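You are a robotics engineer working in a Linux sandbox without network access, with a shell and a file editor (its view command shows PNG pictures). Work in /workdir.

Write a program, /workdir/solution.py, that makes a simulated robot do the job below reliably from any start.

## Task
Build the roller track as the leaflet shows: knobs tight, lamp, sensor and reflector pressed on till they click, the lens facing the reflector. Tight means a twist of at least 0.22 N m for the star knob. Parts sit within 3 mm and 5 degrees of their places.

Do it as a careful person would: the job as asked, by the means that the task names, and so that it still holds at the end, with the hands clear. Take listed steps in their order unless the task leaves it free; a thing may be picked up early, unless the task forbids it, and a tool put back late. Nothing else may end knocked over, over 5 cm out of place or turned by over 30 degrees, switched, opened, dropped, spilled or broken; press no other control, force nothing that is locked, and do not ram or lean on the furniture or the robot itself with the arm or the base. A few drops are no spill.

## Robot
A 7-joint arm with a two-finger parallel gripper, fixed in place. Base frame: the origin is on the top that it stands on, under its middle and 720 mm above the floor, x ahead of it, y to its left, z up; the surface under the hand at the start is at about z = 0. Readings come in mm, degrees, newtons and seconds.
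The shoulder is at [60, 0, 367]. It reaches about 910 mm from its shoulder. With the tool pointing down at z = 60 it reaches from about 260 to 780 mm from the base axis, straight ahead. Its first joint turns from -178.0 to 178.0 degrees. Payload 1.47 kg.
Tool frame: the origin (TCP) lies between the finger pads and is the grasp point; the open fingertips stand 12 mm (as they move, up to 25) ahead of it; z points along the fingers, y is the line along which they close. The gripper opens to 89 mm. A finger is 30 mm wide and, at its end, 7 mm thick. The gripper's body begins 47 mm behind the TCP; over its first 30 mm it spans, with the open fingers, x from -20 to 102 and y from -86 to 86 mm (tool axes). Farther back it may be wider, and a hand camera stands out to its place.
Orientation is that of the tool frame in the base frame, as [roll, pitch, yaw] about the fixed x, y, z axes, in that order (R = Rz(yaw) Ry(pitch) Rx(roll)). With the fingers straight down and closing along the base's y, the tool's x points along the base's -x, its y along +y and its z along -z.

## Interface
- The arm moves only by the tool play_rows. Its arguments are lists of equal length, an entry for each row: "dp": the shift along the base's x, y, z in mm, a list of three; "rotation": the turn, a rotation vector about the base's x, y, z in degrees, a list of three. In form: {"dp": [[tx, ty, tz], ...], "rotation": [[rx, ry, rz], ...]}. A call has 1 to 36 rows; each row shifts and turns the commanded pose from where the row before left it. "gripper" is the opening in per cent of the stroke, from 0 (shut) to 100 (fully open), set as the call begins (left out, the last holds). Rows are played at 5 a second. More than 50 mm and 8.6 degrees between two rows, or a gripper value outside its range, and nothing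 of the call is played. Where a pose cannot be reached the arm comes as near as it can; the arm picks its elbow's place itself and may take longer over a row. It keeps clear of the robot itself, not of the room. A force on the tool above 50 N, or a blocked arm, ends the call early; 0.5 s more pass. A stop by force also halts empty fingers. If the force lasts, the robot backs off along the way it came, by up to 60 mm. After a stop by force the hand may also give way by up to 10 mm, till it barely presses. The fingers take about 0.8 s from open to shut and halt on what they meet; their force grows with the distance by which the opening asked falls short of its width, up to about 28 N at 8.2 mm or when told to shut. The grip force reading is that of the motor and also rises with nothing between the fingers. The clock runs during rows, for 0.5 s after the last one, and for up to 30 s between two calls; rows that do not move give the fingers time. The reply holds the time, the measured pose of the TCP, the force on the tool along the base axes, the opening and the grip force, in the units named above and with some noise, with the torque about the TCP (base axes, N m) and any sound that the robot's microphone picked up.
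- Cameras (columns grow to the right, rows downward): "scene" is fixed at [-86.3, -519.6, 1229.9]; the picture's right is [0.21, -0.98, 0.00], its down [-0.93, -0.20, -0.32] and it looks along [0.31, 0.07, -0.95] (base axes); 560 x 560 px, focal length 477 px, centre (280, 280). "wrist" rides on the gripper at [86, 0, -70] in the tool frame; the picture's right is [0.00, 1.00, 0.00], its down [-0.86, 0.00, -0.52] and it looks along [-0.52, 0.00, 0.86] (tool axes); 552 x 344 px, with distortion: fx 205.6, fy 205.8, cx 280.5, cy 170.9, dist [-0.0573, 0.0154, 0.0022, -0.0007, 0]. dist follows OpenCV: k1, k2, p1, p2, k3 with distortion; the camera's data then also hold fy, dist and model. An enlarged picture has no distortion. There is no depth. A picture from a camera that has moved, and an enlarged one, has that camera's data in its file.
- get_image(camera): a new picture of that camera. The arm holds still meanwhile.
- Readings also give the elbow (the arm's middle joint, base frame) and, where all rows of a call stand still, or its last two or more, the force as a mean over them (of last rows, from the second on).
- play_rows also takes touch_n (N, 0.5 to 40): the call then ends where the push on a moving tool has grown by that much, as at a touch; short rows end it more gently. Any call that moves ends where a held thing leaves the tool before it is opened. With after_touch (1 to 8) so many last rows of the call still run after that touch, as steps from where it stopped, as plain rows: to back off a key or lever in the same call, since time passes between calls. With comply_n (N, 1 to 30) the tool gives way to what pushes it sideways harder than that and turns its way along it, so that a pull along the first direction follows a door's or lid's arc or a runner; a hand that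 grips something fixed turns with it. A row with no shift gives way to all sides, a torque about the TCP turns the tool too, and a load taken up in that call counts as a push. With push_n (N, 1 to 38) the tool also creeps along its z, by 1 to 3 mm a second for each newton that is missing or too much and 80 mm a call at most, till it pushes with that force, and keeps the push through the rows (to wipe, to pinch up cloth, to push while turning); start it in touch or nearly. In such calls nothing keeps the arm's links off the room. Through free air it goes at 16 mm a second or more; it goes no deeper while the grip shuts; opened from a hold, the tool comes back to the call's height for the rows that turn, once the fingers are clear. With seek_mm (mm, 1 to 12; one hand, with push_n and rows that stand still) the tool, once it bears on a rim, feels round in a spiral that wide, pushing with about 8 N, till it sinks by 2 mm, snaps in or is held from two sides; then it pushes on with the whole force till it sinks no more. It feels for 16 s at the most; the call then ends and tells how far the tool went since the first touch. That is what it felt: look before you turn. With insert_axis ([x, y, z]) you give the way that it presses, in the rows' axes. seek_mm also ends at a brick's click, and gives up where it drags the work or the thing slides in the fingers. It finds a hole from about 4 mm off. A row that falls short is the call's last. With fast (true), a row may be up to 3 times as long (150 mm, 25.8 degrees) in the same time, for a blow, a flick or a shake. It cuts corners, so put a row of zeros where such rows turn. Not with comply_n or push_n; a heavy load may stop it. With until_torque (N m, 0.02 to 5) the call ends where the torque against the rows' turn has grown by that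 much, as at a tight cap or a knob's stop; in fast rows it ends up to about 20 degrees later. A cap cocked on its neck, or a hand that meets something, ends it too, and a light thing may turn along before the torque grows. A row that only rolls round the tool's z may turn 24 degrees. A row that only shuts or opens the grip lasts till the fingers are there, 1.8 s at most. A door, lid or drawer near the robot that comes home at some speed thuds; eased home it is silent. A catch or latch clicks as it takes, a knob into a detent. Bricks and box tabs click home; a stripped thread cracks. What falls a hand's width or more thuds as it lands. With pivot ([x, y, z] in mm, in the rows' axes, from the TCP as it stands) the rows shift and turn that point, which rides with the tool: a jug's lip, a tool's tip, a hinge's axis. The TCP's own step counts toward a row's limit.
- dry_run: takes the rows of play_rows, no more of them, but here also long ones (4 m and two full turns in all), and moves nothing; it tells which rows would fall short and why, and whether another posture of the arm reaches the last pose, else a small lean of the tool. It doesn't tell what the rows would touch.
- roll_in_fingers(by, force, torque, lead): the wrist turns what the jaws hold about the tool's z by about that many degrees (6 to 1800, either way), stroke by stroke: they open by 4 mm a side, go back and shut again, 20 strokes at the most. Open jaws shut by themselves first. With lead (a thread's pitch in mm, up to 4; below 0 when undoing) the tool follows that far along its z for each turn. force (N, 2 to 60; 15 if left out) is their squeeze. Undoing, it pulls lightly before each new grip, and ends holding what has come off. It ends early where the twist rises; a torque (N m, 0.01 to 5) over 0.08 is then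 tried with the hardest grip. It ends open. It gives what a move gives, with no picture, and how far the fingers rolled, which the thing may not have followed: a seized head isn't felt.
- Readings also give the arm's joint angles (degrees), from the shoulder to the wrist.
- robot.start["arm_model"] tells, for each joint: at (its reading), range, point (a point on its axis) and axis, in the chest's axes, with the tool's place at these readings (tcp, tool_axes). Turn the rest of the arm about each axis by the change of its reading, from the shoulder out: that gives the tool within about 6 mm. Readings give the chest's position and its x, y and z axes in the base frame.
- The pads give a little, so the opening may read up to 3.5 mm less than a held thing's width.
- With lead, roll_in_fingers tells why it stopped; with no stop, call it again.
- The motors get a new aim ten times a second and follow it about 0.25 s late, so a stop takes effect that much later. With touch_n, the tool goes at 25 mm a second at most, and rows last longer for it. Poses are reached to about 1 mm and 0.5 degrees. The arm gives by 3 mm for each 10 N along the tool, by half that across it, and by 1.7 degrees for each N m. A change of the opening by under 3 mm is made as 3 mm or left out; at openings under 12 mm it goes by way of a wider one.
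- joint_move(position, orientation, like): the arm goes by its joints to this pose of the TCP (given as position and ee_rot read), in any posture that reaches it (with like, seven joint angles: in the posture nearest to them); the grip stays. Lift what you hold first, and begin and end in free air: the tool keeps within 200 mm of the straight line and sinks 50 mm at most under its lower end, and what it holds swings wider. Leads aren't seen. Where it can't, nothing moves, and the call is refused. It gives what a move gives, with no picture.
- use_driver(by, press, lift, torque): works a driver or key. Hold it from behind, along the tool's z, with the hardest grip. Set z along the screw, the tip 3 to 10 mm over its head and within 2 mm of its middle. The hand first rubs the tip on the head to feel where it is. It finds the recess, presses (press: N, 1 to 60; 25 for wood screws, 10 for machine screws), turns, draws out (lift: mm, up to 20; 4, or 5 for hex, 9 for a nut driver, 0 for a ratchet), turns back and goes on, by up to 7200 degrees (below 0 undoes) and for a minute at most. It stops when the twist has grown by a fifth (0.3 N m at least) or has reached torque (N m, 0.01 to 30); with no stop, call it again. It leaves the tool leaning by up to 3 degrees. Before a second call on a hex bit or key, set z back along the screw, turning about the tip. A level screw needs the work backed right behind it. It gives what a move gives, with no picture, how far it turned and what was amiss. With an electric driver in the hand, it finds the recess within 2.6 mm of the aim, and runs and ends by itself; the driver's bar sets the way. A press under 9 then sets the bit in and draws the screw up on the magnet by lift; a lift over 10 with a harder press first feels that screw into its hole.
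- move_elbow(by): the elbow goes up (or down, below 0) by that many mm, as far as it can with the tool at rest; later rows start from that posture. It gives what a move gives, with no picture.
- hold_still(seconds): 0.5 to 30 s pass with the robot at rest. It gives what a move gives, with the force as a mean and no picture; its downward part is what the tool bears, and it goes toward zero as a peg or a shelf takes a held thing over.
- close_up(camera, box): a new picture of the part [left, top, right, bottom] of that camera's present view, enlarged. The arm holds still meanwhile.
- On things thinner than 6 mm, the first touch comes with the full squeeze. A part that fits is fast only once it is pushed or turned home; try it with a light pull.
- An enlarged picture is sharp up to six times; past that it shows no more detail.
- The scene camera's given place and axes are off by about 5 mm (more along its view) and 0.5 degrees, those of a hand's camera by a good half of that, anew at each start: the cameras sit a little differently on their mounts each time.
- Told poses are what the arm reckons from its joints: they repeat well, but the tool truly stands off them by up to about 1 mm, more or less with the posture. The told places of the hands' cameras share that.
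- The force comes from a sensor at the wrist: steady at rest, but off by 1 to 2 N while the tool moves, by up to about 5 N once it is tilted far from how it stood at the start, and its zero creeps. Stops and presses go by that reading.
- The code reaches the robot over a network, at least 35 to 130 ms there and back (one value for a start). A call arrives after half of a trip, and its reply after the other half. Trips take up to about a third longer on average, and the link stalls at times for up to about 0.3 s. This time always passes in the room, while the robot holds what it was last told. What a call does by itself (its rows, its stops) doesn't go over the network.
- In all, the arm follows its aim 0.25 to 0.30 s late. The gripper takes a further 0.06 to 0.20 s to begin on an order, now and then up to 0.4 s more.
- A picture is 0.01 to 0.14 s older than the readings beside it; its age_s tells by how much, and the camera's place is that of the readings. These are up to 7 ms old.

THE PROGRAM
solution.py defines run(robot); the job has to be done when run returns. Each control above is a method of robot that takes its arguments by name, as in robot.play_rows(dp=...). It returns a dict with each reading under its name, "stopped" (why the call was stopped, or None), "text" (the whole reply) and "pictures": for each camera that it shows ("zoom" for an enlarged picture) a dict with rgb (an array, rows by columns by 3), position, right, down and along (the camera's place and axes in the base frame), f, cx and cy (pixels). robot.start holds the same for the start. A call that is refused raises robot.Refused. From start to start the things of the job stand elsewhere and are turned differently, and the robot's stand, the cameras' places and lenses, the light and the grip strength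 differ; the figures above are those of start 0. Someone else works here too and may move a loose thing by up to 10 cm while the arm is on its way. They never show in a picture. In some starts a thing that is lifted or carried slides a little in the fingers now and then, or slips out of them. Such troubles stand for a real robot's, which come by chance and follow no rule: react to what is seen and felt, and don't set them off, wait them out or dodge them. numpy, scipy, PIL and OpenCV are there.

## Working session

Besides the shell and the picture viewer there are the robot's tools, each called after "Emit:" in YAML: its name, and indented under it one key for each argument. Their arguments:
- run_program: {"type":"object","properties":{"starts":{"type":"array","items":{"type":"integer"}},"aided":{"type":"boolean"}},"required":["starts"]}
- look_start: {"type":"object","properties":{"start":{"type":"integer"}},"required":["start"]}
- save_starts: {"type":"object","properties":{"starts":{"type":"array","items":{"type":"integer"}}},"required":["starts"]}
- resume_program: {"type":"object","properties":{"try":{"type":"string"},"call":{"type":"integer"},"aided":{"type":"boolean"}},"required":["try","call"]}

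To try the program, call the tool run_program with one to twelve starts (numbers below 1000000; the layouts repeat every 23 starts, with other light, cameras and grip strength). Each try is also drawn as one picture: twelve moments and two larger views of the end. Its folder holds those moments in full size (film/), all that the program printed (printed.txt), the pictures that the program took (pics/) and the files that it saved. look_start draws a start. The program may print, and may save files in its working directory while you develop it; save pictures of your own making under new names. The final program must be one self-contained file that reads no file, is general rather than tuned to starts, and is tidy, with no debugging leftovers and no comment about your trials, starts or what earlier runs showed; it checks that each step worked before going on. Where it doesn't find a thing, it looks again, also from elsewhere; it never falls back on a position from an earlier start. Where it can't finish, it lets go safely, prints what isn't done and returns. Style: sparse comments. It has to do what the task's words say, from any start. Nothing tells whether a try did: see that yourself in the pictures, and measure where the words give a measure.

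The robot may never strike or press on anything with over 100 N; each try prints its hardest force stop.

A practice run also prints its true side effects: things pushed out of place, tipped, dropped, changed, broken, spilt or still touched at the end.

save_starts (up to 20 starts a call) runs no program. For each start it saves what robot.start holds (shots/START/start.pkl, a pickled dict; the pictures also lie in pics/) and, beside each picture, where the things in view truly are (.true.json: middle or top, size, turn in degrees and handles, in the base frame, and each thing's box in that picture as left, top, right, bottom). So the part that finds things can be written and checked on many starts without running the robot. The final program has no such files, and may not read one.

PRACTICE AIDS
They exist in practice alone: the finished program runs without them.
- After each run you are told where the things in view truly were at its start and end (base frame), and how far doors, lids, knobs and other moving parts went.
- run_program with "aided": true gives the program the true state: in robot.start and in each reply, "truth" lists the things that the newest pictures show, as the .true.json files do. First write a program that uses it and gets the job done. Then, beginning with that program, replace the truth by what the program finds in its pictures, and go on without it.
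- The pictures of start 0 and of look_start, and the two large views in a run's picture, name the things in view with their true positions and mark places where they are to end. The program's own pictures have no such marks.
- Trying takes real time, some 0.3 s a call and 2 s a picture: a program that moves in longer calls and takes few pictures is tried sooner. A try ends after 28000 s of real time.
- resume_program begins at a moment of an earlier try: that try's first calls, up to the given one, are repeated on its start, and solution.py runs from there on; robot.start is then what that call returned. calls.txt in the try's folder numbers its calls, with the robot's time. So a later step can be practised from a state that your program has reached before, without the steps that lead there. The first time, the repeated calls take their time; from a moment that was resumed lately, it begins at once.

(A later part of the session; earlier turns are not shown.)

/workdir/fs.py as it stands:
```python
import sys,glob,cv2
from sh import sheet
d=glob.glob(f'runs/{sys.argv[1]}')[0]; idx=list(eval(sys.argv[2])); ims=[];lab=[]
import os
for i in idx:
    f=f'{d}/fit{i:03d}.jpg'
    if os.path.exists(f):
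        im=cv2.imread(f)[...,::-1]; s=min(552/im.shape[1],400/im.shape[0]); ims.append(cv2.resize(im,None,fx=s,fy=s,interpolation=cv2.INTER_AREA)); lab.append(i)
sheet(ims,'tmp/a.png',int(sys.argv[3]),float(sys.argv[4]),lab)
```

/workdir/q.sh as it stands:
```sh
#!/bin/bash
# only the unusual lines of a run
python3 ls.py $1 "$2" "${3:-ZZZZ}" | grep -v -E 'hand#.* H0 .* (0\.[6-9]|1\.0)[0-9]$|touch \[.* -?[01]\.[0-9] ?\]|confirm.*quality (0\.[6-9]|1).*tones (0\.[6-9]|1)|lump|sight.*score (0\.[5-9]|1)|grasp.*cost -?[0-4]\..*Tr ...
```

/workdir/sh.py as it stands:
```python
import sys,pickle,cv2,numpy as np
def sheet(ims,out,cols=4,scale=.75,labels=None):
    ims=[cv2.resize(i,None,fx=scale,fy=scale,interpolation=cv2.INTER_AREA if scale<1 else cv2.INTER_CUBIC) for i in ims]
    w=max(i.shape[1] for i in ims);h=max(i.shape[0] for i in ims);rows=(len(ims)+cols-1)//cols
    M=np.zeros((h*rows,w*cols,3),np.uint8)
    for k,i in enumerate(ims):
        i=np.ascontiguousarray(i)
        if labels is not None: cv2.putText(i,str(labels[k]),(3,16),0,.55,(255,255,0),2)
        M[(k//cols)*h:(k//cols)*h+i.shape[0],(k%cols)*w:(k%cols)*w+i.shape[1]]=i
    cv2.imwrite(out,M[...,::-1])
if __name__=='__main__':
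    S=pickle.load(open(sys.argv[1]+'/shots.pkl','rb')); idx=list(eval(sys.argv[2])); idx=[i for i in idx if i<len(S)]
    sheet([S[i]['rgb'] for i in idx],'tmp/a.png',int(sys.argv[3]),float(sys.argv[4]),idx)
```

```bash
cd /workdir; awk '/^STEP 4/{f=1} /^STEP 5/{f=0} f' runs/029_start52/log.txt | grep -B9 "TROUBLE a part" | grep -E "play_|TROUBLE" | sed -E 's/stopped in row ([0-9]+).*/STOP\1/' | cut -c1-210 | head -50; ls runs/029_start52 | head -5; grep -n "fit\|sight" runs/029_start52/log.txt | sed -n 1,3p
```

```text
    . 356.0 play_ [0.4 1.3 0.0] {'gripper': 58.4} p[200.1 193.9 109.8] r[-179.9 12.3 45.0] F[0.1 0.7 -0.2] T[-0.12 0.0 0.0] w51.8/0.2 q[35 -5 19 165 7 32 3]  
    . 358.1 play_ [-4.3 -4.9 -29.1] {'touch_n': 6} p[195.6 189.0 81.3] r[180.0 12.3 45.0] F[0.0 0.8 0.0] T[-0.13 -0.01 0.0] w51.8/0.0 q[34 2 19 166 2 24 6]  
    . 360.7 play_ [-6.5 -6.7 -44.6] {'touch_n': 6} p[189.7 182.2 36.4] r[180.0 11.9 45.0] F[0.1 0.8 -0.2] T[-0.13 0.0 0.01] w51.8/0.1 q[39 15 11 166 -10 11 15]  
    . 362.2 play_ [0.0 0.0 0.0] {'gripper': 0.0} p[189.6 182.7 36.4] r[180.0 11.8 45.0] F[-0.75 1.36 0.38] T[-0.09 0.0 0.03] w29.5/27.7 q[38 15 11 166 -10 11 15]  
    . 363.4 play_ [22.6 -22.6 75.0] {'touch_n': 12} p[189.4 181.9 36.7] r[-179.5 11.8 45.2] F[-2.4 2.1 1.3] T[-0.1 -0.01 0.0] w29.5/27.2 q[37 15 12 166 -9 11 13] STOP2
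    . 364.3 play_ [0.2 0.8 -0.3] {'touch_n': 15} p[189.2 182.3 36.5] r[179.6 11.9 44.9] F[-3.4 2.7 0.9] T[-0.02 -0.01 0.1] w29.5/28.0 q[39 15 10 166 -10 12 15]  
    . 365.8 play_ [0.0 0.0 0.0] {'gripper': 47.2} p[189.1 182.2 36.4] r[179.6 11.8 45.0] F[-0.05 0.85 -0.19] T[-0.13 -0.01 0.0] w42.1/0.1 q[40 15 10 166 -11 11 15]  
    . 367.7 play_ [8.4 9.0 58.7] {} p[198.5 191.9 95.1] r[179.6 11.8 45.0] F[0.1 1.0 -0.1] T[-0.16 0.0 0.0] w42.1/0.1 q[34 -1 20 166 4 27 5]  
TROUBLE a part is caught
    . 423.4 play_ [5.4 5.2 -4.7] {'gripper': 58.4} p[209.1 201.6 102.8] r[-179.8 29.5 44.8] F[-0.1 0.9 -0.1] T[-0.14 -0.03 0.02] w51.8/0.0 q[43 11 8 148 2 51 4]  
    . 425.5 play_ [-10.5 -9.9 -26.2] {'touch_n': 6} p[198.4 191.8 76.4] r[179.7 30.0 45.1] F[-0.1 0.8 0.1] T[-0.11 -0.04 0.02] w51.8/0.0 q[44 15 8 149 1 46 5]  
    . 428.1 play_ [-15.7 -16.0 -38.8] {'touch_n': 6} p[182.4 175.9 37.8] r[-179.8 30.0 45.3] F[-0.2 1.1 0.3] T[-0.13 -0.07 0.04] w51.8/0.0 q[46 21 6 152 2 36 4]  
    . 429.4 play_ [0.0 0.0 0.0] {'gripper': 0.0} p[182.8 175.6 37.9] r[-179.8 30.0 44.9] F[0.77 0.22 0.45] T[-0.17 -0.06 0.08] w29.9/28.1 q[46 21 6 152 2 36 4]  
    . 430.6 play_ [22.6 -22.6 75.0] {'touch_n': 12} p[183.6 175.4 38.7] r[-179.2 30.0 45.3] F[-0.7 1.6 -1.1] T[-0.13 0.02 -0.03] w29.9/28.2 q[45 21 6 152 3 36 4] STOP2
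    . 431.5 play_ [-0.8 0.2 -0.8] {'touch_n': 15} p[183.1 176.2 37.9] r[179.5 30.1 44.7] F[-2.3 2.5 1.4] T[-0.06 -0.02 0.01] w29.9/28.3 q[46 21 6 152 2 36 5]  
    . 432.8 play_ [0.0 0.0 0.0] {'gripper': 47.2} p[182.8 174.7 37.9] r[179.5 30.1 44.7] F[-0.57 1.49 0.25] T[-0.14 -0.05 0.03] w42.1/0.1 q[46 21 5 152 2 36 5]  
    . 434.7 play_ [21.0 21.5 51.9] {} p[204.6 196.9 89.5] r[179.5 30.0 44.7] F[-0.1 0.9 -0.1] T[-0.13 -0.04 0.01] w42.1/0.0 q[45 13 6 148 2 49 5]  
TROUBLE a part is caught
    . 511.4 play_ [4.7 -12.8 -3.7] {'gripper': 69.7} p[205.8 162.0 110.1] r[-163.9 0.1 45.0] F[0.1 1.5 -0.2] T[-0.18 -0.03 0.05] w61.9/0.1 q[48 -13 -7 176 39 23 -40]  
    . 513.5 play_ [-6.2 5.8 -28.2] {'touch_n': 6} p[199.0 167.5 81.9] r[-163.9 0.1 44.9] F[0.1 1.2 -0.2] T[-0.15 -0.01 0.06] w61.9/0.0 q[57 -2 -8 172 62 18 -57]  
    . 516.0 play_ [-8.3 8.9 -43.3] {'touch_n': 6} p[191.1 176.9 39.0] r[-163.9 0.1 45.0] F[-0.1 1.0 -0.1] T[-0.13 -0.04 0.04] w61.9/0.1 q[59 15 -4 164 94 17 -84]  
    . 517.5 play_ [0.0 0.0 0.0] {'gripper': 0.0} p[191.2 177.0 39.1] r[-164.2 0.5 44.9] F[-0.3 1.23 0.37] T[-0.1 0.02 0.1] w29.5/28.4 q[59 15 -4 164 93 17 -82]  
    . 518.9 play_ [22.6 -22.6 75.0] {'touch_n': 12} p[192.0 175.4 41.0] r[-163.9 0.5 45.1] F[-2.7 1.6 3.4] T[-0.09 -0.01 0.05] w29.5/27.7 q[58 14 -4 164 91 17 -81] STOP2
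    . 519.7 play_ [-0.8 1.6 -1.9] {'touch_n': 15} p[191.4 177.4 38.8] r[-164.2 0.4 45.0] F[-2.1 2.4 4.6] T[-0.02 -0.05 0.2] w29.5/28.0 q[59 15 -3 164 93 16 -82]  
    . 521.2 play_ [0.0 0.0 0.0] {'gripper': 47.2} p[191.4 177.3 38.7] r[-164.2 0.4 45.0] F[-0.09 1.05 0.02] T[-0.09 -0.04 0.04] w41.8/0.0 q[59 15 -3 164 93 16 -82]  
    . 523.3 play_ [11.8 -11.3 57.7] {} p[204.1 165.2 94.9] r[-164.6 0.4 44.5] F[0.2 0.7 -0.1] T[-0.08 -0.01 0.04] w41.8/0.1 q[54 -7 -8 174 49 19 -46]  
TROUBLE a part is caught
    . 581.8 play_ [4.8 5.7 -2.2] {'gripper': 58.4} p[219.4 214.3 102.4] r[-179.8 29.9 44.9] F[0.1 1.0 -0.5] T[-0.15 0.03 0.03] w51.8/0.0 q[68 14 -17 144 9 53 -1]  
    . 583.8 play_ [-9.6 -11.2 -25.9] {'touch_n': 6} p[210.6 203.3 77.1] r[-179.7 30.0 44.9] F[0.0 1.3 -0.3] T[-0.18 0.01 0.04] w51.8/0.1 q[68 17 -16 146 11 48 -3]  
    . 586.4 play_ [-16.7 -16.0 -39.6] {'touch_n': 6} p[194.1 186.9 37.4] r[179.6 29.6 44.6] F[-0.2 1.0 -0.1] T[-0.13 -0.02 0.04] w51.8/0.0 q[67 23 -12 149 15 39 -5]  
    . 588.2 play_ [0.0 0.0 0.0] {'gripper': 0.0} p[193.9 187.3 37.5] r[179.6 29.6 44.8] F[0.59 0.52 0.17] T[-0.16 -0.02 0.04] w29.9/28.1 q[67 23 -12 149 15 39 -5]  
    . 589.4 play_ [22.6 -22.6 75.0] {'touch_n': 12} p[194.1 186.9 38.2] r[179.7 29.6 44.9] F[-1.9 2.7 0.0] T[-0.08 0.0 -0.03] w29.9/28.0 q[67 23 -12 149 14 39 -5] STOP2
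    . 590.3 play_ [-0.2 0.4 -0.7] {'touch_n': 15} p[193.9 187.1 37.6] r[179.7 29.6 44.8] F[-1.9 2.8 1.2] T[-0.12 -0.05 0.04] w29.9/27.4 q[67 23 -12 149 14 39 -5]  
    . 591.6 play_ [0.0 0.0 0.0] {'gripper': 47.2} p[194.7 186.4 37.6] r[179.7 29.6 44.8] F[-0.67 1.44 0.19] T[-0.13 -0.04 0.03] w42.1/0.1 q[67 23 -12 149 14 39 -5]  
    . 593.5 play_ [20.8 21.1 52.2] {} p[215.8 208.1 89.7] r[179.7 29.5 44.8] F[-0.1 1.2 -0.2] T[-0.17 -0.01 0.04] w42.1/0.1 q[67 15 -15 145 9 50 -1]  
TROUBLE a part is caught
    . 708.0 play_ [0.2 -0.6 0.4] {'gripper': 49.4} p[200.6 193.5 111.9] r[-179.9 11.6 45.1] F[-0.2 1.2 -0.1] T[-0.16 -0.04 0.03] w43.6/0.1 q[8 -8 48 165 15 33 -3]  
    . 710.0 play_ [-3.5 -3.5 -29.0] {'touch_n': 6} p[197.5 190.0 83.6] r[179.7 12.2 45.0] F[-0.1 0.9 -0.1] T[-0.13 -0.01 0.03] w43.6/0.1 q[4 3 48 166 -2 25 9]  
    . 712.6 play_ [-7.0 -6.7 -44.7] {'touch_n': 6} p[190.5 182.8 38.8] r[-179.8 12.2 44.7] F[-0.2 1.2 -0.2] T[-0.16 -0.02 0.03] w43.6/0.1 q[15 18 28 164 -34 15 31]  
    . 713.9 play_ [0.0 0.0 0.0] {'gripper': 0.0} p[190.3 183.1 38.9] r[-179.7 12.1 44.8] F[-0.88 1.71 0.32] T[-0.11 0.0 0.08] w29.9/27.8 q[15 18 28 164 -34 15 31]  
    . 715.2 play_ [22.6 -22.6 75.0] {'touch_n': 12} p[191.0 182.4 40.3] r[-179.3 12.1 45.0] F[-2.7 3.2 2.5] T[-0.16 0.02 -0.01] w29.9/28.2 q[13 17 29 164 -33 15 30] STOP2
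    . 716.1 play_ [-0.7 0.7 -1.4] {'touch_n': 15} p[190.2 183.5 38.8] r[179.7 12.2 44.8] F[-2.8 3.2 4.8] T[-0.09 0.06 0.23] w29.9/28.1 q[16 18 27 164 -34 16 32]  
    . 717.6 play_ [0.0 0.0 0.0] {'gripper': 47.2} p[190.1 183.5 38.7] r[179.7 12.2 44.8] F[-0.07 1.2 0.01] T[-0.15 0.0 0.02] w42.1/0.1 q[16 18 27 164 -34 16 32]  
    . 719.5 play_ [8.8 9.2 58.6] {} p[199.8 192.5 96.6] r[179.7 12.1 44.3] F[-0.1 1.0 -0.2] T[-0.13 -0.02 0.02] w42.1/0.1 q[0 -2 55 165 8 28 3]  
TROUBLE a part is caught
    . 839.9 play_ [-0.0 0.3 -0.2] {'gripper': 49.4} p[199.3 175.1 111.9] r[-171.5 11.7 46.4] F[-0.4 1.3 -0.3] T[-0.15 -0.05 0.06] w43.9/0.1 q[87 -11 -45 168 0 31 -3]  
    . 842.0 play_ [-6.8 -1.5 -28.9] {'touch_n': 6} p[193.1 174.1 82.9] r[-172.1 11.8 46.9] F[-0.2 0.9 0.0] T[-0.13 -0.04 0.03] w43.9/0.1 q[95 0 -46 168 21 24 -16]  
    . 844.6 play_ [-11.6 -2.8 -43.5] {'touch_n': 6} p[181.3 170.2 39.4] r[-171.6 11.8 46.5] F[-0.4 0.9 0.1] T[-0.12 -0.07 0.04] w43.9/0.0 q[92 17 -31 164 63 23 -46]  
    . 845.8 play_ [0.0 0.0 0.0] {'gripper': 0.0} p[181.2 170.5 39.4] r[-171.6 11.8 46.5] F[-0.45 1.01 0.29] T[-0.1 -0.07 0.05] w29.5/28.4 q[92 17 -31 164 63 23 -46]  
    . 847.3 play_ [22.6 -22.6 75.0] {'touch_n': 12} p[185.4 168.5 43.0] r[-171.1 11.9 47.0] F[-2.1 2.3 5.0] T[-0.11 0.01 0.03] w29.5/28.1 q[92 16 -33 164 60 23 -46] STOP3
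calls.txt
film
film.png
fit024.jpg
fit025.jpg
90:  sight reflector [ 568.7 -159.2   27. ] moved [ 0.2 -0.5  0.   0.   0.   0.9] score 0.63
113:  sight steel roller [414.9 -27.4  15. ] moved [ 0.3  0.3 -0.1 -0.   1.4 -0.1] score 0.44
140:  sight steel roller [362.9 411.4  13.6] moved [-3.  -0.6 -1.8 -0.  -2.8  0. ] score 0.56
```

```bash
cd /workdir; python3 ls.py 029_start52 'STEP 4' 'STEP 5' | grep sight | cut -c1-60; python3 fs.py 029_start52 "[40,41,42,43,44,45,46,47,48,49,50,51,90,104]" 4 0.6
```

```text
 sight#43 steel roller [176. 169.2 20.4] moved [-1.2 -0.1 0.
 sight#51 steel roller [175.9 169.1 21. ] moved [-0.4 -0.1 -
 sight#59 steel roller [178. 171.2 20.4] moved [-6.5 -0.2 -1
 sight#60 steel roller [176.3 169.5 20.2] moved [-2.4 0.1 -0
 sight#68 steel roller [176.5 169.9 20.9] moved [-0.6 0.2 0.
 sight#76 steel roller [177.3 171.2 19.4] moved [-0.8 -0.3 -
 sight#77 steel roller [178. 170.9 19.1] moved [-0.3 0.7 -0.
 sight#82 steel roller [177. 169.9 20.1] moved [1.4 0. 1.1 0
 sight#90 steel roller [176.8 170.2 20.7] moved [-0.3 0. -0.
 sight#91 steel roller [176.7 170.4 20.5] moved [0.1 0.2 -0.
 sight#92 steel roller [176.6 170.3 20.6] moved [-0.1 -0. 0.
 sight#93 steel roller [176.7 170.3 20.5] moved [0. -0.1 -0.
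 sight#94 steel roller [176.9 170.3 20.8] moved [0.1 -0.1 0.
 sight#95 steel roller [176.8 170.4 20.5] moved [-0. 0.1 -0.
 sight#103 steel roller [176.9 170.2 20.9] moved [0.3 0.1 -0
 sight#104 steel roller [177. 170.7 21. ] moved [-0.4 -0.2 0
 sight#112 steel roller [176.6 171.1 20. ] moved [8.9 -0.5 -
 sight#116 steel roller [206.9 200.4 20.3] moved [-1.5 -0.1 
```

View /workdir/tmp/a.png

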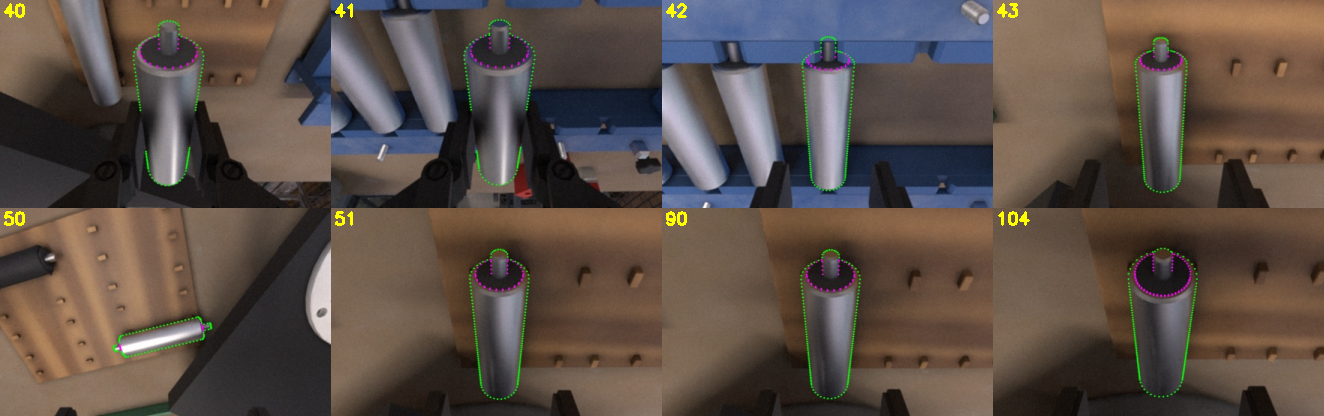

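```bash
cd /workdir; for s in 50 54; do echo == $s; ./q.sh 029_start$s 'STEP 8' 'STEP 12' | grep -v twists | head -40; done; echo == 56; ./q.sh 029_start56 'STEP 0' 'STEP 15' | grep -B6 -A8 caught
```

```text
== 50
[8 star knob]
[9 star knob]
 felt [-0.3 -0.9 5.7]
[10 star knob]
[11 star knob]
 felt [-0.9 -1.0 5.7]
== 54
[8 star knob]
[9 star knob]
 felt [-1.2 -1.1 5.9]
[10 star knob]
 touch [8.0e-03 -2.8e-01 1.0e+01]
 felt [-2.0 0.1 7.8]
[11 star knob]
 examined star knob [485.4 216.8 14.7] up [-0.87 -0.5 0. ] yaw -164 [0.87, 0.12]
 grasp star knob cost 10.7 h[28.] open 52 direct False z [-0.16 0.57 -0.81] rest 0
 park star knob at [594. 180. 0.] up [0. 0. 1.] z [-0. -0.81 -0.59]
   ! 1384.7 {'the wrist leant on something up to 5 N': ''}
 hand#95 H1 0.2 -0.6 1.5 7.9 0.90
== 56
 park signal lamp at [391. -351. 0.] up [0. 0. 1.] z [0. -0. -1.]
[3 steel roller]
 grasp steel roller cost 6.6 h[0.] open 52 direct True z [-0.21 -0.21 -0.96] rest 0
[4 steel roller]
 grasp steel roller cost 7.8 h[0.] open 52 direct True z [-0.29 -0.28 -0.92] rest 0
 sight#43 steel roller [185.5 90.6 21.3] moved [0.7 -1.1 2.2 0. 0.4 0.5] score 0.42
TROUBLE a part is caught
 examined steel roller [184.6 90.3 20.6] up [0. 0. 1.] yaw 45 [0.55, 0.01]
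 grasp steel roller cost 10.2 hold [15. 0. 0.] open 52 direct True z [-0.35 -0.35 -0.87] rest 0
 sight#51 steel roller [185.7 90.5 21.4] moved [1. -0.6 0.7 0. -0. 0.2] score 0.45
[7 guide rail]
 grasp guide rail cost 5.4 hold [0. -20. 14.] open 13 direct True z [-0.08 -0.06 -0.99] rest 0
[8 star knob]
 twists [0.19, 0.17, 0.28, 0.3, 0.3, 0.38, 0.4] 29.9
[9 star knob]
```

```bash
cd /workdir; cat src/d_find.py
```

```text
# ---------------------------------------------------------------- finding things

class Chart:
    """A grid over the table, onto which pictures are laid as if all they show lay at one height."""

    def __init__(self, views, centre, half, cell, masks=()):
        self.views, self.cell = views, cell
        self.origin = np.array(centre[:2]) - half
        ticks = np.arange(0, 2 * half + cell / 2, cell)
        self.xy = np.dstack(np.meshgrid(ticks, ticks)) + self.origin
        self.clear = [view.clear_of(masks) for view in views]

    def at(self, grid, points):
        cells = np.moveaxis((points[..., :2] - self.origin) / self.cell, -1, 0)[::-1]
        return ndimage.map_coordinates(grid, cells, "f4", order=1, mode="nearest")

    def covered(self, bodies, heights, margin):
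        """The cells within a margin of the bodies at any of the heights."""
        result = np.zeros(self.xy.shape[:2], bool)
        for bulk, T in bodies:
            near = norm(self.xy - put(T, bulk.centre)[:2]) < bulk.radius + margin
            for z in heights if near.any() else []:
                result[near] |= bulk.gap(put(inv(T), np.c_[self.xy[near], np.full(near.sum(), z)]), margin + 1) < margin
        return result

    def layers(self, z):
        """For each view: the cells that it shows at a height, and their pixels."""
        points = np.dstack([self.xy, np.full(self.xy.shape[:2], z)])
        for view, clear in zip(self.views, self.clear):
            rows, columns = (np.flatnonzero(view.shows(points[::8, ::8], -40).any(k)) for k in (1, 0))
            if len(rows):
                part = np.s_[max(8 * rows[0] - 8, 0):8 * rows[-1] + 9, max(8 * columns[0] - 8, 0):8 * columns[-1] + 9]
                pixels = view.project(points[part])
                steep = ramp(norm(points[part] - view.eye), 2.2 * (view.eye[2] - z), 1.4 * (view.eye[2] - z))
                yield view, part, pixels, view.inside(pixels) * lookup(clear, pixels / 6) * steep

    def level(self, tones, z):
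        """How much of the tones each cell shows, and by how many views. The blue frame hides what is behind it."""
        amount, seen = np.zeros((2, *self.xy.shape[:2]), "f4")
        for view, part, pixels, weight in self.layers(z):
            if tones != "blue":
                weight = weight * (1 - 0.9 * view.tone("blue", pixels))
            amount[part] += weight * view.tone(tones, pixels)
            seen[part] += weight
        return amount / (seen + 0.02), seen

    def peaks(self, tones, z, inner, outer, yaws, count, allowed=True, least=0.25):
        """Level poses at which the inner rectangles show the tones and the outer ones don't, best first."""
        share, seen = self.level(tones, z)
        known = np.minimum(seen, 1)
        reach = int(norm(np.abs(np.reshape(inner + outer, (-1, 2, 2))).max(2)).max() / self.cell) + 1
        offsets = np.dstack(np.meshgrid(*[np.arange(-reach, reach + 1) * self.cell] * 2))
        best, best_yaw = np.zeros((2, *share.shape))
        for yaw in yaws:
            x, y = np.moveaxis(offsets @ turn(Z, yaw)[:2, :2], 2, 0)
            means = []
            for rectangles, doubt in ((inner, 0), (outer, 0.5)):
                kernel = np.any([(x >= a) & (x <= b) & (y >= c) & (y <= d) for a, b, c, d in rectangles], 0).astype("f4")
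                total, weight = (cv2.filter2D(m, -1, kernel / kernel.sum(), borderType=cv2.BORDER_CONSTANT)
                                 for m in (share * known, known))
                means.append((total + doubt * 0.3 * (1 - weight)) / (weight + 0.3 * (1 - weight)))
            better = (means[0] - means[1] > best) & allowed
            best[better], best_yaw[better] = (means[0] - means[1])[better], yaw
        found = []
        while len(found) < count and best.max() > least:
            k = np.unravel_index(best.argmax(), best.shape)
            found.append((best[k], flat(*self.xy[k], 0, best_yaw[k])))
            local = (self.xy - self.xy[k]) @ turn(Z, best_yaw[k])[:2, :2]
            best[np.all(np.abs(local) < np.abs(inner).max(0)[1::2] * 1.5 + 6, 2)] = 0
        return found


def blob(length, width, gap=8, band=12):
    """A rectangle and a band round it."""
    a, b = length / 2, width / 2
    c, d = a + gap, b + gap
    return [(-a, a, -b, b)], [(-c, c, d, d + band), (-c, c, -d - band, -d), (c, c + band, -d, d), (-c - band, -c, -d, d)]


class Kind:
    """How a kind of part is found: its tones at a height, its size from above, the turns to try on a find
    and the score of a clear sight. Its rests tell which of its directions may point down, and how many regrips it is from upright then."""

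    def __init__(self, count, tones, height, size, turns, clear, rests=()):
        self.count, self.tones, self.height, self.size, self.turns, self.clear = count, tones, height, size, turns, clear
        self.rests = [(-Z, 0), *rests]


SIDES = [(X, 1), (-X, 1), (Y, 1), (-Y, 1)]
KINDS = {
    "guide rail": Kind(2, "yellow", 6, (284, 40), (0, 180), 0.8, [(unit((0, -6, -5)), 0.5), (-Y, 1), (unit((0, -7, 6)), 1.5), (unit((0, 3, 7)), 2)]),
    "end stop": Kind(1, "red", 25, (96, 22), (0,), 0.7, [(X, 1), (-X, 1), (Y, 2), (-Y, 2)]),
    "steel roller": Kind(5, "steel", 19, (108, 24), (0,), 0.35),
    "brake roller": Kind(1, "black", 19, (106, 26), (0,), 0.45),
    "signal lamp": Kind(1, "orange", 32, (24, 24), (0,), 0.6, SIDES),
    "light sensor": Kind(1, "green", 28, (20, 20), range(0, 360, 45), 0.55, SIDES + [(Z, 2)]),
    "reflector": Kind(1, "white red", 22, (20, 20), range(0, 360, 45), 0.5, [(X, 1), (-X, 1), (unit((0, 4, 1)), 1), (unit((0, -4, 1)), 1), (Z, 2)]),
    "star knob": Kind(4, "black", 28, (26, 26), (0, 30), 0.55, SIDES + [(Z, 2)]),
}


def resting(kind, down=-Z):
    """The pose in which a part lies at the origin with one of its directions down."""
    axis = np.cross(down, -Z)
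    R = turn(unit(axis) if norm(axis) > 0.01 else X, angle(down, -Z))
    return pose(-R @ SHAPES[kind].centre * [1, 1, 0] - Z * (SHAPES[kind].vertices @ R[2]).min(), R)


class Thing:
    def __init__(self, kind, T, score=1.0):
        self.kind, self.T, self.score = kind, T, score
        self.shape, self.bulk = SHAPES[kind], BULKS[kind]
        self.fitted, self.sure, self.examined = False, True, False
        self.failed, self.bumps, self.bad_places, self.drags = [], [], [], 0

    @property
    def centre(self):
        return put(self.T, self.shape.centre)

    @property
    def points(self):
        return put(self.T, part_points(self.kind))

    @property
    def felt(self):
        """What the fingers have met beside the thing, where it lies now."""
        return [body for centre, body in self.bumps if norm(centre - self.centre) < 8]

    @property
    def is_long(self):
        return self.shape.radius > 40

    @property
    def is_upright(self):
        return self.T[2, 2] > 0.99

    @property
    def rest(self):
        return min(KINDS[self.kind].rests, key=lambda rest: self.T[2, :3] @ rest[0])


def shown(view, shape, T, blockers):
    """The share of a shape that a view shows."""
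    points = put(T, shape.centre + 0.7 * (shape.vertices[::max(1, len(shape.vertices) // 24)] - shape.centre))
    within = points[view.shows(points, 8)]
    return (~view.hidden(within, blockers)).sum() / len(points) if len(within) else 0


def nearest_views(views, shape, T, blockers, count=4):
    """The views that show the most of a shape."""
    shares = [shown(view, shape, T, blockers) for view in views]
    worth = [share ** 2 * view.f / norm(view.eye - put(T, shape.centre)) * (share > 0.25) for view, share in zip(views, shares)]
    return [views[k] for k in np.argsort(worth)[::-1][:count] if worth[k] > 0]


def match(views, kind, guesses, blockers, reach=12):
    """The best fit of a part from the guessed poses. A roller may lie on the tray."""
    shape = SHAPES[kind]
    views = nearest_views(views, shape, guesses[0], blockers)
    raised = ("roller" in kind) * min(len(views) / 2, 1)
    spread = [reach, reach, 4 * raised, 0, 10 * raised, 20 * (kind != "signal lamp")]
    best = Thing(kind, guesses[0], 0.0)
    for T in guesses if views else []:
        T, quality, _ = fit(views, shape, T, spread, reach, blockers, flat(*put(T, shape.centre), heading(T[:3, 0])))
        score = quality * np.sqrt(agreement(views, shape, T, blockers))
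        if score > best.score:
            best = Thing(kind, T, score)
    return best


def find_parts(chart, ground, kind, blockers):
    """The parts of a kind that stand upright, clear of the blockers."""
    spec, count, found = KINDS[kind], KINDS[kind].count, []
    yaws = range(0, 180, 4 if spec.size[0] > 200 else 9) if spec.size[0] > spec.size[1] else [0]
    allowed = ground.holds(chart.xy) & ~chart.covered(blockers, [spec.height], 8)
    for contrast, T in chart.peaks(spec.tones, spec.height, *blob(*spec.size), yaws, count + 5, allowed):
        if sum(t.score > 0.75 * contrast for t in found) >= count:
            break
        thing = match(chart.views, kind, [T @ flat(0, 0, 18 * ("roller" in kind), yaw) for yaw in spec.turns], blockers)
        log(f"   cand {kind} {np.round(thing.centre)} {heading(thing.T[:3, 0]):.0f} contrast {contrast:.2f} score {thing.score:.2f}")
        thing.score = np.sqrt(thing.score * contrast)
        if thing.score > 0.5 and all(norm(thing.centre - t.centre) > 20 for t in found):
            found.append(thing)
    return sorted(found, key=lambda t: -t.score)[:count]


@functools.lru_cache(maxsize=None)
def probes(kind):
    """Points about a part's middle, within its coloured pieces and round them, with the weights that they count by."""
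    shape = SHAPES[kind]
    points = np.random.default_rng(0).uniform(shape.vertices.min(0) - 10, shape.vertices.max(0) + 10, (8000, 3))
    gap = Shape([s for s in shape.solids if s.tone in KINDS[kind].tones]).gap(points, 12)
    inner, outer = points[gap < 0][:110], points[(gap > 4) & (gap < 10)][:110]
    return np.vstack([inner, outer]) - shape.centre, np.repeat([1 / len(inner), -0.5 / len(outer)], [len(inner), len(outer)])


def settle(views, kind, T, blockers):
    """The part fitted freely from a guess. It has to lie on something, and if it stands on the table, it stands straight."""
    shape = SHAPES[kind]
    T, quality, _ = fit(views, shape, T, [8, 8, 8, 12, 12, 15], 8, blockers)
    lowest = put(T, shape.vertices)[:, 2].min()
    if kind == "end stop" and T[2, 2] < -0.5:
        T = T @ pose(2 * shape.centre, turn(X, 180))
    if "roller" in kind:
        T = unrolled(T, Z)
    elif angle(T[:3, 2], Z) < 7 and lowest < 3:
        T = flat(*put(T, shape.centre)[:2], 0, heading(T[:3, 0])) @ resting(kind)
    room = gaps(put(T, part_points(kind)), blockers, 9)
    floating, sunk = min(room.min(), lowest), max(-np.percentile(room, 8), 0) + max(-lowest, 0)
    possible = (0.5 + 0.5 * ramp(max(floating, sunk), 8, 3)) * ramp(np.mean(room < 1.5), 0.6, 0.4)
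    return Thing(kind, T, quality * np.sqrt(agreement(views, shape, T, blockers)) * possible)


def search(chart, kind, blockers, count, allowed=True):
    """Parts of a kind, however they lie, best first. Poses are shifted and turned till they fill
    the space in which the views agree on the part's colour, and then fitted to the edges."""
    spec, shape, cell = KINDS[kind], SHAPES[kind], chart.cell
    layers = [(z, *chart.level(spec.tones, z)) for z in np.arange(cell / 2, 125, cell)]
    space = np.array([share ** 2 * ramp(seen, 0, 1.6) * (allowed & ~chart.covered(blockers, [z], 2)) for z, share, seen in layers])
    origin = np.r_[chart.origin, cell / 2]
    points, weights = probes(kind)
    starts = np.array([turn(Z, yaw) @ resting(kind, down)[:3, :3] for down, _ in spec.rests for yaw in range(0, 360, 15)])
    dense, found = ndimage.gaussian_filter(space, 6 / cell), []
    while len(found) < count and dense.max() > 0.12:
        labels = ndimage.label(dense > 0.7 * dense.max())[0]
        lump = labels == labels.flat[dense.argmax()]
        dense[ndimage.binary_dilation(lump, iterations=5)] = 0
        R, p = starts, np.tile(np.argwhere(lump).mean(0)[::-1] * cell + origin, (len(starts), 1))
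        for step in np.geomspace(shape.radius / 3, 1.5, 16):
            moves = np.array([twist(step * v * [1, 1, 1, *[50 / shape.radius] * 3]) for v in np.r_[np.eye(7, 6), -np.eye(6)]])
            R, p = moves[:, None, :3, :3] @ R, p + moves[:, None, :3, 3]
            cells = (R @ points.T + (p - origin)[..., None]) / cell
            fill = ndimage.map_coordinates(space, np.moveaxis(cells, 2, 0)[::-1], order=1) @ weights
            R, p, fill = (a[fill.argmax(0), np.arange(len(starts))] for a in (R, p, fill))
        best = fill.reshape(-1, 6).argmax(1) + np.arange(0, len(fill), 6)
        guesses = [pose(p[k], R[k]) @ pose(-shape.centre) for k in best[np.argsort(-fill[best])] if fill[k] >= fill.max() - 0.2]
        views = nearest_views(chart.views, shape, guesses[0], blockers)
        things = [settle(views, kind, T, blockers) for T in guesses if views and fill.max() > 0.15]
        found.append(max(things, key=lambda t: t.score, default=Thing(kind, guesses[0], 0.0)))
        found[-1].score *= ramp(fill.max(), 0.1, 0.4)
        log(f"   lump {kind} {found[-1].centre.round()} up {found[-1].T[2, :3].round(2)} fill {fill.max():.2f} score {found[-1].score:.2f} others {sorted({(round(float(t.score), 2), t.rest[1]) for t in things})[::-1][1:5]}")
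    return sorted(found, key=lambda t: -t.score)


class Ground:
    """Where the table is, and what stands on it that the job has no name for."""

    def __init__(self, views, frame):
        self.frame, self.unknown = frame, True
        self.extend(views)

    def extend(self, views):
        self.chart = Chart(views, self.frame[:3, 3], 850, 5, [(STAND, np.eye(4))])
        self.unknown &= self.chart.level("table", 0)[0] < 0.5
        wide = cv2.morphologyEx((~self.unknown).astype("u1"), cv2.MORPH_OPEN, np.ones((5, 5)))
        _, labels, stats, _ = cv2.connectedComponentsWithStats(wide | self.chart.covered([(FRAME_BULK, self.frame)], [TOP], 30))
        cells = np.argwhere(labels == 1 + stats[1:, 4].argmax())[:, ::-1]
        self.top = cv2.fillConvexPoly(np.zeros_like(wide), cv2.convexHull(cells), 1)
        self.top[self.chart.covered([(STAND, np.eye(4))], [84], 0)] = 0
        self.explain([])

    def holds(self, points):
        return self.chart.at(cv2.erode(self.top, np.ones((5, 5))), points) > 0.5

    def explain(self, bodies, margin=14):
        """Whatever else hides the table is taken to be the taller, the wider it is."""
        self.unknown &= ~self.chart.covered(bodies, [2, 15, 30, TOP - 2], margin)
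        unknown = cv2.morphologyEx(self.unknown.astype("u1"), cv2.MORPH_OPEN, np.ones((2, 2)))
        self.clutter = unknown * (30 + 2 * self.chart.cell * cv2.distanceTransform(unknown, cv2.DIST_L2, 3))


def table_colour(views, centre):
    """The prevailing colour round a place."""
    points = np.c_[np.dstack(np.meshgrid(*[np.arange(-280, 281, 12)] * 2)).reshape(-1, 2) + centre[:2], np.zeros(47 * 47)]
    colours = np.vstack([v.sample(v.project(points[v.shows(points)])) for v in views if v.shows(points).any()])
    colours = colours[colours[:, 1] > colours[:, 2] + 0.06]
    colour = np.median(colours, 0)
    for within in (0.1, 0.06, 0.06):
        colour = np.median(colours[norm(colours[:, 1:] - colour[1:]) < within], 0)
    return colour


def find_frame(views, centre):
    """The frame's pose, or None. Also corrects the hand camera's place, which all the views share."""
    chart = Chart(views, centre, 550, 5)
    inner = [(-200, 200, 62, 100), (-200, 200, -100, -62)]
    outer = [(-150, 150, -25, 25), (-200, 200, 125, 150), (-200, 200, -150, -125), (220, 245, -100, 100), (-245, -220, -100, 100)]
    for _, T in chart.peaks("blue", TOP - 4, inner, outer, range(0, 180, 3), 1):
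        views = nearest_views(views, FRAME, T, [], 10)
        T = calibrate(views, T @ pose((-12, 0, 0)), 26, lambda points, tone, contour: contour & (np.abs(points[:, 0]) < 160))[0]
        guesses = [T @ flat(12 + slide, 0, 0, yaw) @ pose((-12, 0, 0)) for yaw in (0, 180) for slide in range(-30, 31, 10)]
        fits = [fit(views, FRAME, guess, [10, 4, 0, 0, 0, 1], 12) for guess in guesses]
        log("   frames", [(round(heading(T[:3, 0])), round(float(q * agreement(views, FRAME, T)), 2)) for T, q, _ in fits])
        T = max(fits, key=lambda row: row[1] * agreement(views, FRAME, row[0]))[0]
        T, quality = calibrate(views, calibrate(views, T, 10)[0], 3)
        if quality > 0.5:
            return T
    return None


def calibrate(views, frame, reach, pick=None, blockers=()):
    def pose_of(x):
        views[0].mount[:] = twist(x[3:])
        return frame @ flat(x[0], x[1], 0, x[2])

    def edges_of(now, within):
        return [Edges(v, FRAME, now, within, blockers, 10, pick) for v in views]

    x, quality, _ = refine(edges_of, pose_of, np.r_[0, 0, 0, untwist(views[0].mount)], [9, 9, 2, 2, 2, 3, 0.3, 0.3, 0.3], reach)
    log("   calibrate", np.round(x, 2), round(quality, 2))
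    return pose_of(x), quality


def find_fixtures(ground, frame):
    """Standing leaflets, the wall that they back onto and the roller tray, as (bulk, pose)."""
    chart, found = ground.chart, []
    inner = [(-208, 208, 2, 26), (-208, -180, 0, 90), (180, 208, 0, 90)]
    outer = [(-210, 210, -36, -6), (220, 260, -10, 60), (-260, -220, -10, 60)]
    inland = cv2.erode(ground.top, np.ones((15, 15))) > 0
    for contrast, T in chart.peaks("white", 0, inner, outer, range(0, 360, 5), 2, inland):
        T, quality, _ = fit(nearest_views(chart.views, LEAFLET, T, [], 6), LEAFLET, T, [12, 12, 0, 0, 0, 4], 20, about=T)
        log("   leaflet", np.round(T[:2, 3]), round(heading(T[:3, 0])), round(contrast, 2), round(quality, 2))
        if contrast > 0.55:
            found.append((LEAFLET_BULK, T))
    found += [(WALL, T) for _, T in found[:1]]
    for contrast, T in chart.peaks("wood", 6, *blob(262, 184), range(0, 180, 5), 1, inland, 0.08):
        T, quality, _ = fit(nearest_views(chart.views, TRAY, T, []), TRAY, T, [10, 10, 0, 0, 0, 4], 14, [(FRAME_BULK, frame)])
        log("   tray", np.round(T[:2, 3]), round(heading(T[:3, 0])), round(contrast, 2), round(quality, 2))
        if quality > 0.3:
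            found.append((TRAY_BULK, T))
    return found
```

```bash
cd /workdir; for s in 50 54; do echo == $s; python3 ls.py 029_start$s 'STEP' 'STEP 15' | grep -B8 -A22 "missed the star" | cut -c1-150; done
```

```text
== 50
 hand#26 H0 0.3 -0.3 0.2 0.1 0.94
 grasp star knob cost 1.4 hold [0. 0. 28.] open 52 direct False z [-0. 0. -1.] rest 0
 sight#27 star knob [314.2 -355. 17.5] moved [0.1 0.1 0. 0. 0. 0.4] score 0.98
 hand#28 H0 -1.9 0.1 1.0 0.0 0.98
 park star knob at [123. -561. 0.] up [0. 0. 1.] z [-0. 0. -1.]
 hand#29 H0 -0.0 0.6 -0.2 -0.0 0.93
 grasp star knob cost 13.7 hold [0. 0. 28.] open 39 direct False z [0.31 0.04 -0.95] rest 0
 sight#30 star knob [312.6 -454.1 17.5] moved [0.5 0.6 0. 0. 0. -0.3] score 0.96
TROUBLE the fingers missed the star knob
 known 16
 lump star knob [313. -456. 18.] up [0. 0. 1.] fill 0.82 score 0.94 others [(0.93, 0), (0.59, 2), (0.56, 0), (0.55, 2)]
 lump star knob [295. -455. 58.] up [-0.08 0.45 -0.89] fill 0.40 score 0.39 others [(0.27, 2), (0.24, 1), (0.19, 2), (0.16, 2)]
 examined star knob [312.5 -456. 17.5] up [0. 0. 1.] yaw -32 [0.94, 0.39]
 grasp star knob cost 12.3 hold [0. 0. 28.] open 39 direct False z [0.2 -0.11 -0.97] rest 0
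 sight#38 star knob [312.9 -455.8 17.5] moved [0.2 0.4 -0. -0. -0. -0.4] score 0.96
 sight#39 star knob [312.6 -455.8 17.5] moved [-0.3 -0.1 0. -0. 0. 0.1] score 0.89
TROUBLE the fingers met something
 known 16
 lump star knob [313. -456. 18.] up [0. 0. 1.] fill 0.83 score 0.92 others [(0.91, 0), (0.9, 0), (0.78, 0), (0.53, 0)]
 lump star knob [299. -457. 54.] up [-0.1 0.33 -0.94] fill 0.40 score 0.46 others [(0.44, 2), (0.34, 2), (0.33, 2), (0.29, 2)]
 examined star knob [312.7 -456. 17.5] up [0. 0. 1.] yaw -93 [0.92, 0.46]
 drag star knob cost 40.0 by [-22. 39. 0.]
 sight#47 star knob [312.5 -455.8 17.5] moved [-0.1 -0.3 0. -0. 0. 0.3] score 0.95
 lump star knob [295. -428. 18.] up [0. 0. 1.] fill 0.87 score 0.97 others [(0.96, 0), (0.95, 0), (0.36, 2), (0.32, 2)]
 lump star knob [305. -457. 80.] up [-0.15 0.53 -0.83] fill 0.43 score 0.11 others [(0.1, 2), (0.1, 1), (0.09, 2), (0.09, 1)]
 examined star knob [295.5 -428.1 17.5] up [0. 0. 1.] yaw 87 [0.97, 0.11]
 grasp star knob cost 0.4 hold [0. 0. 28.] open 52 direct False z [-0. -0. -1.] rest 0
 sight#51 star knob [295.4 -428.1 17.5] moved [0.1 0.1 -0. -0. -0. -0.1] score 0.99
 hand#52 H0 -0.3 -0.2 0.6 -0.0 0.98
 park star knob at [553. 109. 0.] up [0. 0. 1.] z [0. 0. -1.]
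 hand#53 H0 -0.3 0.4 -0.1 -0.0 0.88
== 54
STEP 0 steel roller calls 57 t 90.5
 grasp reflector cost 9.0 hold [0. 0.1 41. ] open 31 direct False z [0. -0. -1.] rest 0
 sight#24 reflector [324.1 -423.3 27. ] moved [0.8 1.3 0. 0. 0. 0.6] score 0.73
 hand#25 H0 0.1 -0.6 -0.0 0.0 0.66
 park reflector at [14. -460. 0.] up [0. 0. 1.] z [0. 0. -1.]
 hand#26 H0 0.5 -0.5 0.1 0.0 0.57
 grasp star knob cost 1.3 hold [0. 0. 28.] open 52 direct False z [-0. 0. -1.] rest 0
 sight#27 star knob [265.3 -356.1 17.5] moved [-0.5 -0.5 0. 0. 0. 0.5] score 0.94
TROUBLE the fingers missed the star knob
 lump star knob [260. -414. 18.] up [0.03 -0. -1. ] fill 0.89 score 0.95 others [(0.94, 2), (0.93, 2), (0.9, 2), (0.85, 2)]
 lump star knob [71. -142. 69.] up [-0.91 0.32 0.27] fill 0.58 score 0.36 others [(0.3, 1), (0.25, 1), (0.24, 1), (0.22, 0)]
 lump star knob [245. -410. 89.] up [-0.08 -0.26 -0.96] fill 0.58 score 0.11 others [(0.1, 1), (0.1, 0), (0.09, 2), (0.09, 1)]
 lump star knob [24. -173. 109.] up [-0.52 -0.33 -0.79] fill 0.44 score 0.21 others [(0.19, 2), (0.19, 1), (0.19, 0), (0.18, 2)]
 lump star knob [260. -414. 17.] up [-0. -0. -1.] fill 0.91 score 0.95 others [(0.39, 1), (0.33, 1), (0.32, 1), (0.28, 1)]
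 lump star knob [229. -421. 72.] up [-0.22 0.39 -0.89] fill 0.40 score 0.13 others [(0.13, 1), (0.11, 1), (0.11, 0), (0.1, 1)]
 examined star knob [259.6 -413.9 17.2] up [-0. -0. -1.] yaw 30 [0.95, 0.13]
 known 16
 grasp star knob cost 45.7 hold [0. 0. 9.] open 30 direct False z [-0.05 0.59 -0.8 ] rest 1
 sight#35 star knob [259.5 -414.2 17.2] moved [-0.2 0.2 -0. 0. 0. 0.2] score 0.92
TROUBLE the fingers met something
 known 16
 lump star knob [260. -414. 17.] up [-0. -0. -1.] fill 0.91 score 0.97 others [(0.3, 1), (0.27, 1), (0.25, 1), (0.24, 1)]
 lump star knob [229. -421. 72.] up [-0.22 0.39 -0.9 ] fill 0.39 score 0.13 others [(0.12, 2), (0.12, 1), (0.11, 1), (0.1, 2)]
 examined star knob [259.7 -414. 17. ] up [-0. -0. -1.] yaw 30 [0.97, 0.13]
 grasp star knob cost 46.2 hold [0. 0. 9.] open 38 direct False z [-0.37 -0.64 -0.67] rest 1
 sight#43 star knob [259.4 -414.5 17. ] moved [-0.4 0.3 0. 0. 0. 0. ] score 0.98
 hand#44 H0 -0.5 -0.8 0.5 0.0 1.00
 park star knob at [490. 237. 17.] up [1. 0. 0.] z [-0.19 -0.74 -0.64]
 hand#45 H0 0.1 -0.1 -0.1 0.0 1.00
 grasp steel roller cost 0.9 hold [0. 0. 0.] open 52 direct True z [-0.02 -0.02 -1. ] rest 0
 sight#46 steel roller [570.2 132.1 15.2] moved [-0.1 0.3 -1. -0. -2.1 0.6] score 0.59
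```

```bash
cd /workdir; grep -B8 "missed the star" runs/029_start54/log.txt | sed -E 's/stopped in row ([0-9]+).*/STOP\1/' | cut -c1-200; grep -B8 "missed the star" runs/029_start50/log.txt | sed -E 's/stopped in row ([0-9]+).*/STOP\1/' | cut -c1-200; python3 fs.py 029_start50 "[30,35,36,37,38,47]" 3 0.7; cp tmp/a.png tmp/b.png; python3 fs.py 029_start54 "[27,32,33,34,35,43]" 3 0.7
```

```text
    # picture 27
  sight star knob [ 265.3 -356.1   17.5] moved [-0.5 -0.5  0.   0.   0.   0.5] score 0.94
  grasp star knob cost 0.5 hold [ 0.  0. 28.] open 52 direct False z [-0.  0. -1.] rest 0
    . 145.9 play_ [-0.2 0.3 -0.0] {'gripper': 58.4} p[266.0 -355.5 121.7] r[179.7 0.1 -4.8] F[-0.5 -0.1 -0.2] T[0.01 -0.08 0.02] w52.0/0.0 q[-67 12 7 142 -4 26 -52]  
    . 147.9 play_ [-0.7 -0.6 -30.0] {'touch_n': 6} p[264.7 -356.7 91.5] r[-179.7 0.3 -4.3] F[-0.8 0.5 0.0] T[-0.08 -0.13 0.01] w52.0/0.1 q[-67 18 6 141 -5 22 -52]  
    . 150.5 play_ [0.6 0.6 -44.8] {'touch_n': 6} p[266.1 -356.9 49.5] r[179.8 -0.1 -4.9] F[-0.7 1.0 3.8] T[-0.11 -0.01 -0.03] w52.0/0.0 q[-67 26 5 140 -9 14 -48]  
    . 151.9 play_ [0.0 0.0 0.0] {'gripper': 0.0} p[265.4 -356.1 47.1] r[-180.0 0.0 -4.9] F[-0.48 0.15 2.88] T[-0.02 -0.06 0.0] w0.0/19.4 q[-67 26 5 140 -9 14 -48]  
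    . 153.3 play_ [0.0 0.0 0.0] {'gripper': 58.4} p[265.4 -356.2 47.1] r[-180.0 0.0 -4.9] F[-0.36 0.07 0.0] T[-0.01 -0.06 0.0] w52.0/0.1 q[-67 26 5 140 -9 14 -48]  
TROUBLE the fingers missed the star knob
    # picture 30
  sight star knob [ 312.6 -454.1   17.5] moved [ 0.5  0.6  0.   0.   0.  -0.3] score 0.96
  grasp star knob cost 14.6 hold [ 0.  0. 28.] open 39 direct False z [ 0.31  0.03 -0.95] rest 0
    . 249.6 play_ [0.5 1.5 0.5] {'gripper': 43.8} p[282.1 -456.6 122.8] r[-161.9 -0.1 -83.7] F[0.4 -0.1 0.0] T[0.02 0.06 0.03] w38.8/0.0 q[-75 25 7 123 30 30 -11]  
    . 251.5 play_ [9.3 0.2 -29.0] {'touch_n': 6} p[291.7 -457.4 93.6] r[-161.9 -0.1 -83.6] F[0.2 -0.2 0.2] T[0.03 0.04 0.03] w38.8/0.2 q[-75 30 8 122 31 27 -12]  
    . 254.0 play_ [13.5 2.5 -42.6] {'touch_n': 6} p[303.8 -454.9 51.8] r[-162.4 0.3 -83.6] F[-2.9 0.5 1.4] T[0.01 -0.08 0.04] w38.8/0.1 q[-74 37 9 119 32 22 -12]  
    . 255.3 play_ [0.0 0.0 0.0] {'gripper': 0.0} p[305.5 -459.5 58.9] r[-161.9 -0.3 -83.8] F[-0.09 0.69 7.0] T[0.04 -0.11 -0.02] w10.8/26.6 q[-74 36 9 119 32 23 -12]  
    . 257.2 play_ [0.0 0.0 0.0] {'gripper': 43.8} p[305.9 -459.6 60.5] r[-161.9 -0.5 -83.8] F[-1.72 1.8 7.87] T[0.09 0.09 0.02] w40.0/0.2 q[-74 36 9 119 32 23 -13]  
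TROUBLE the fingers missed the star knob
```

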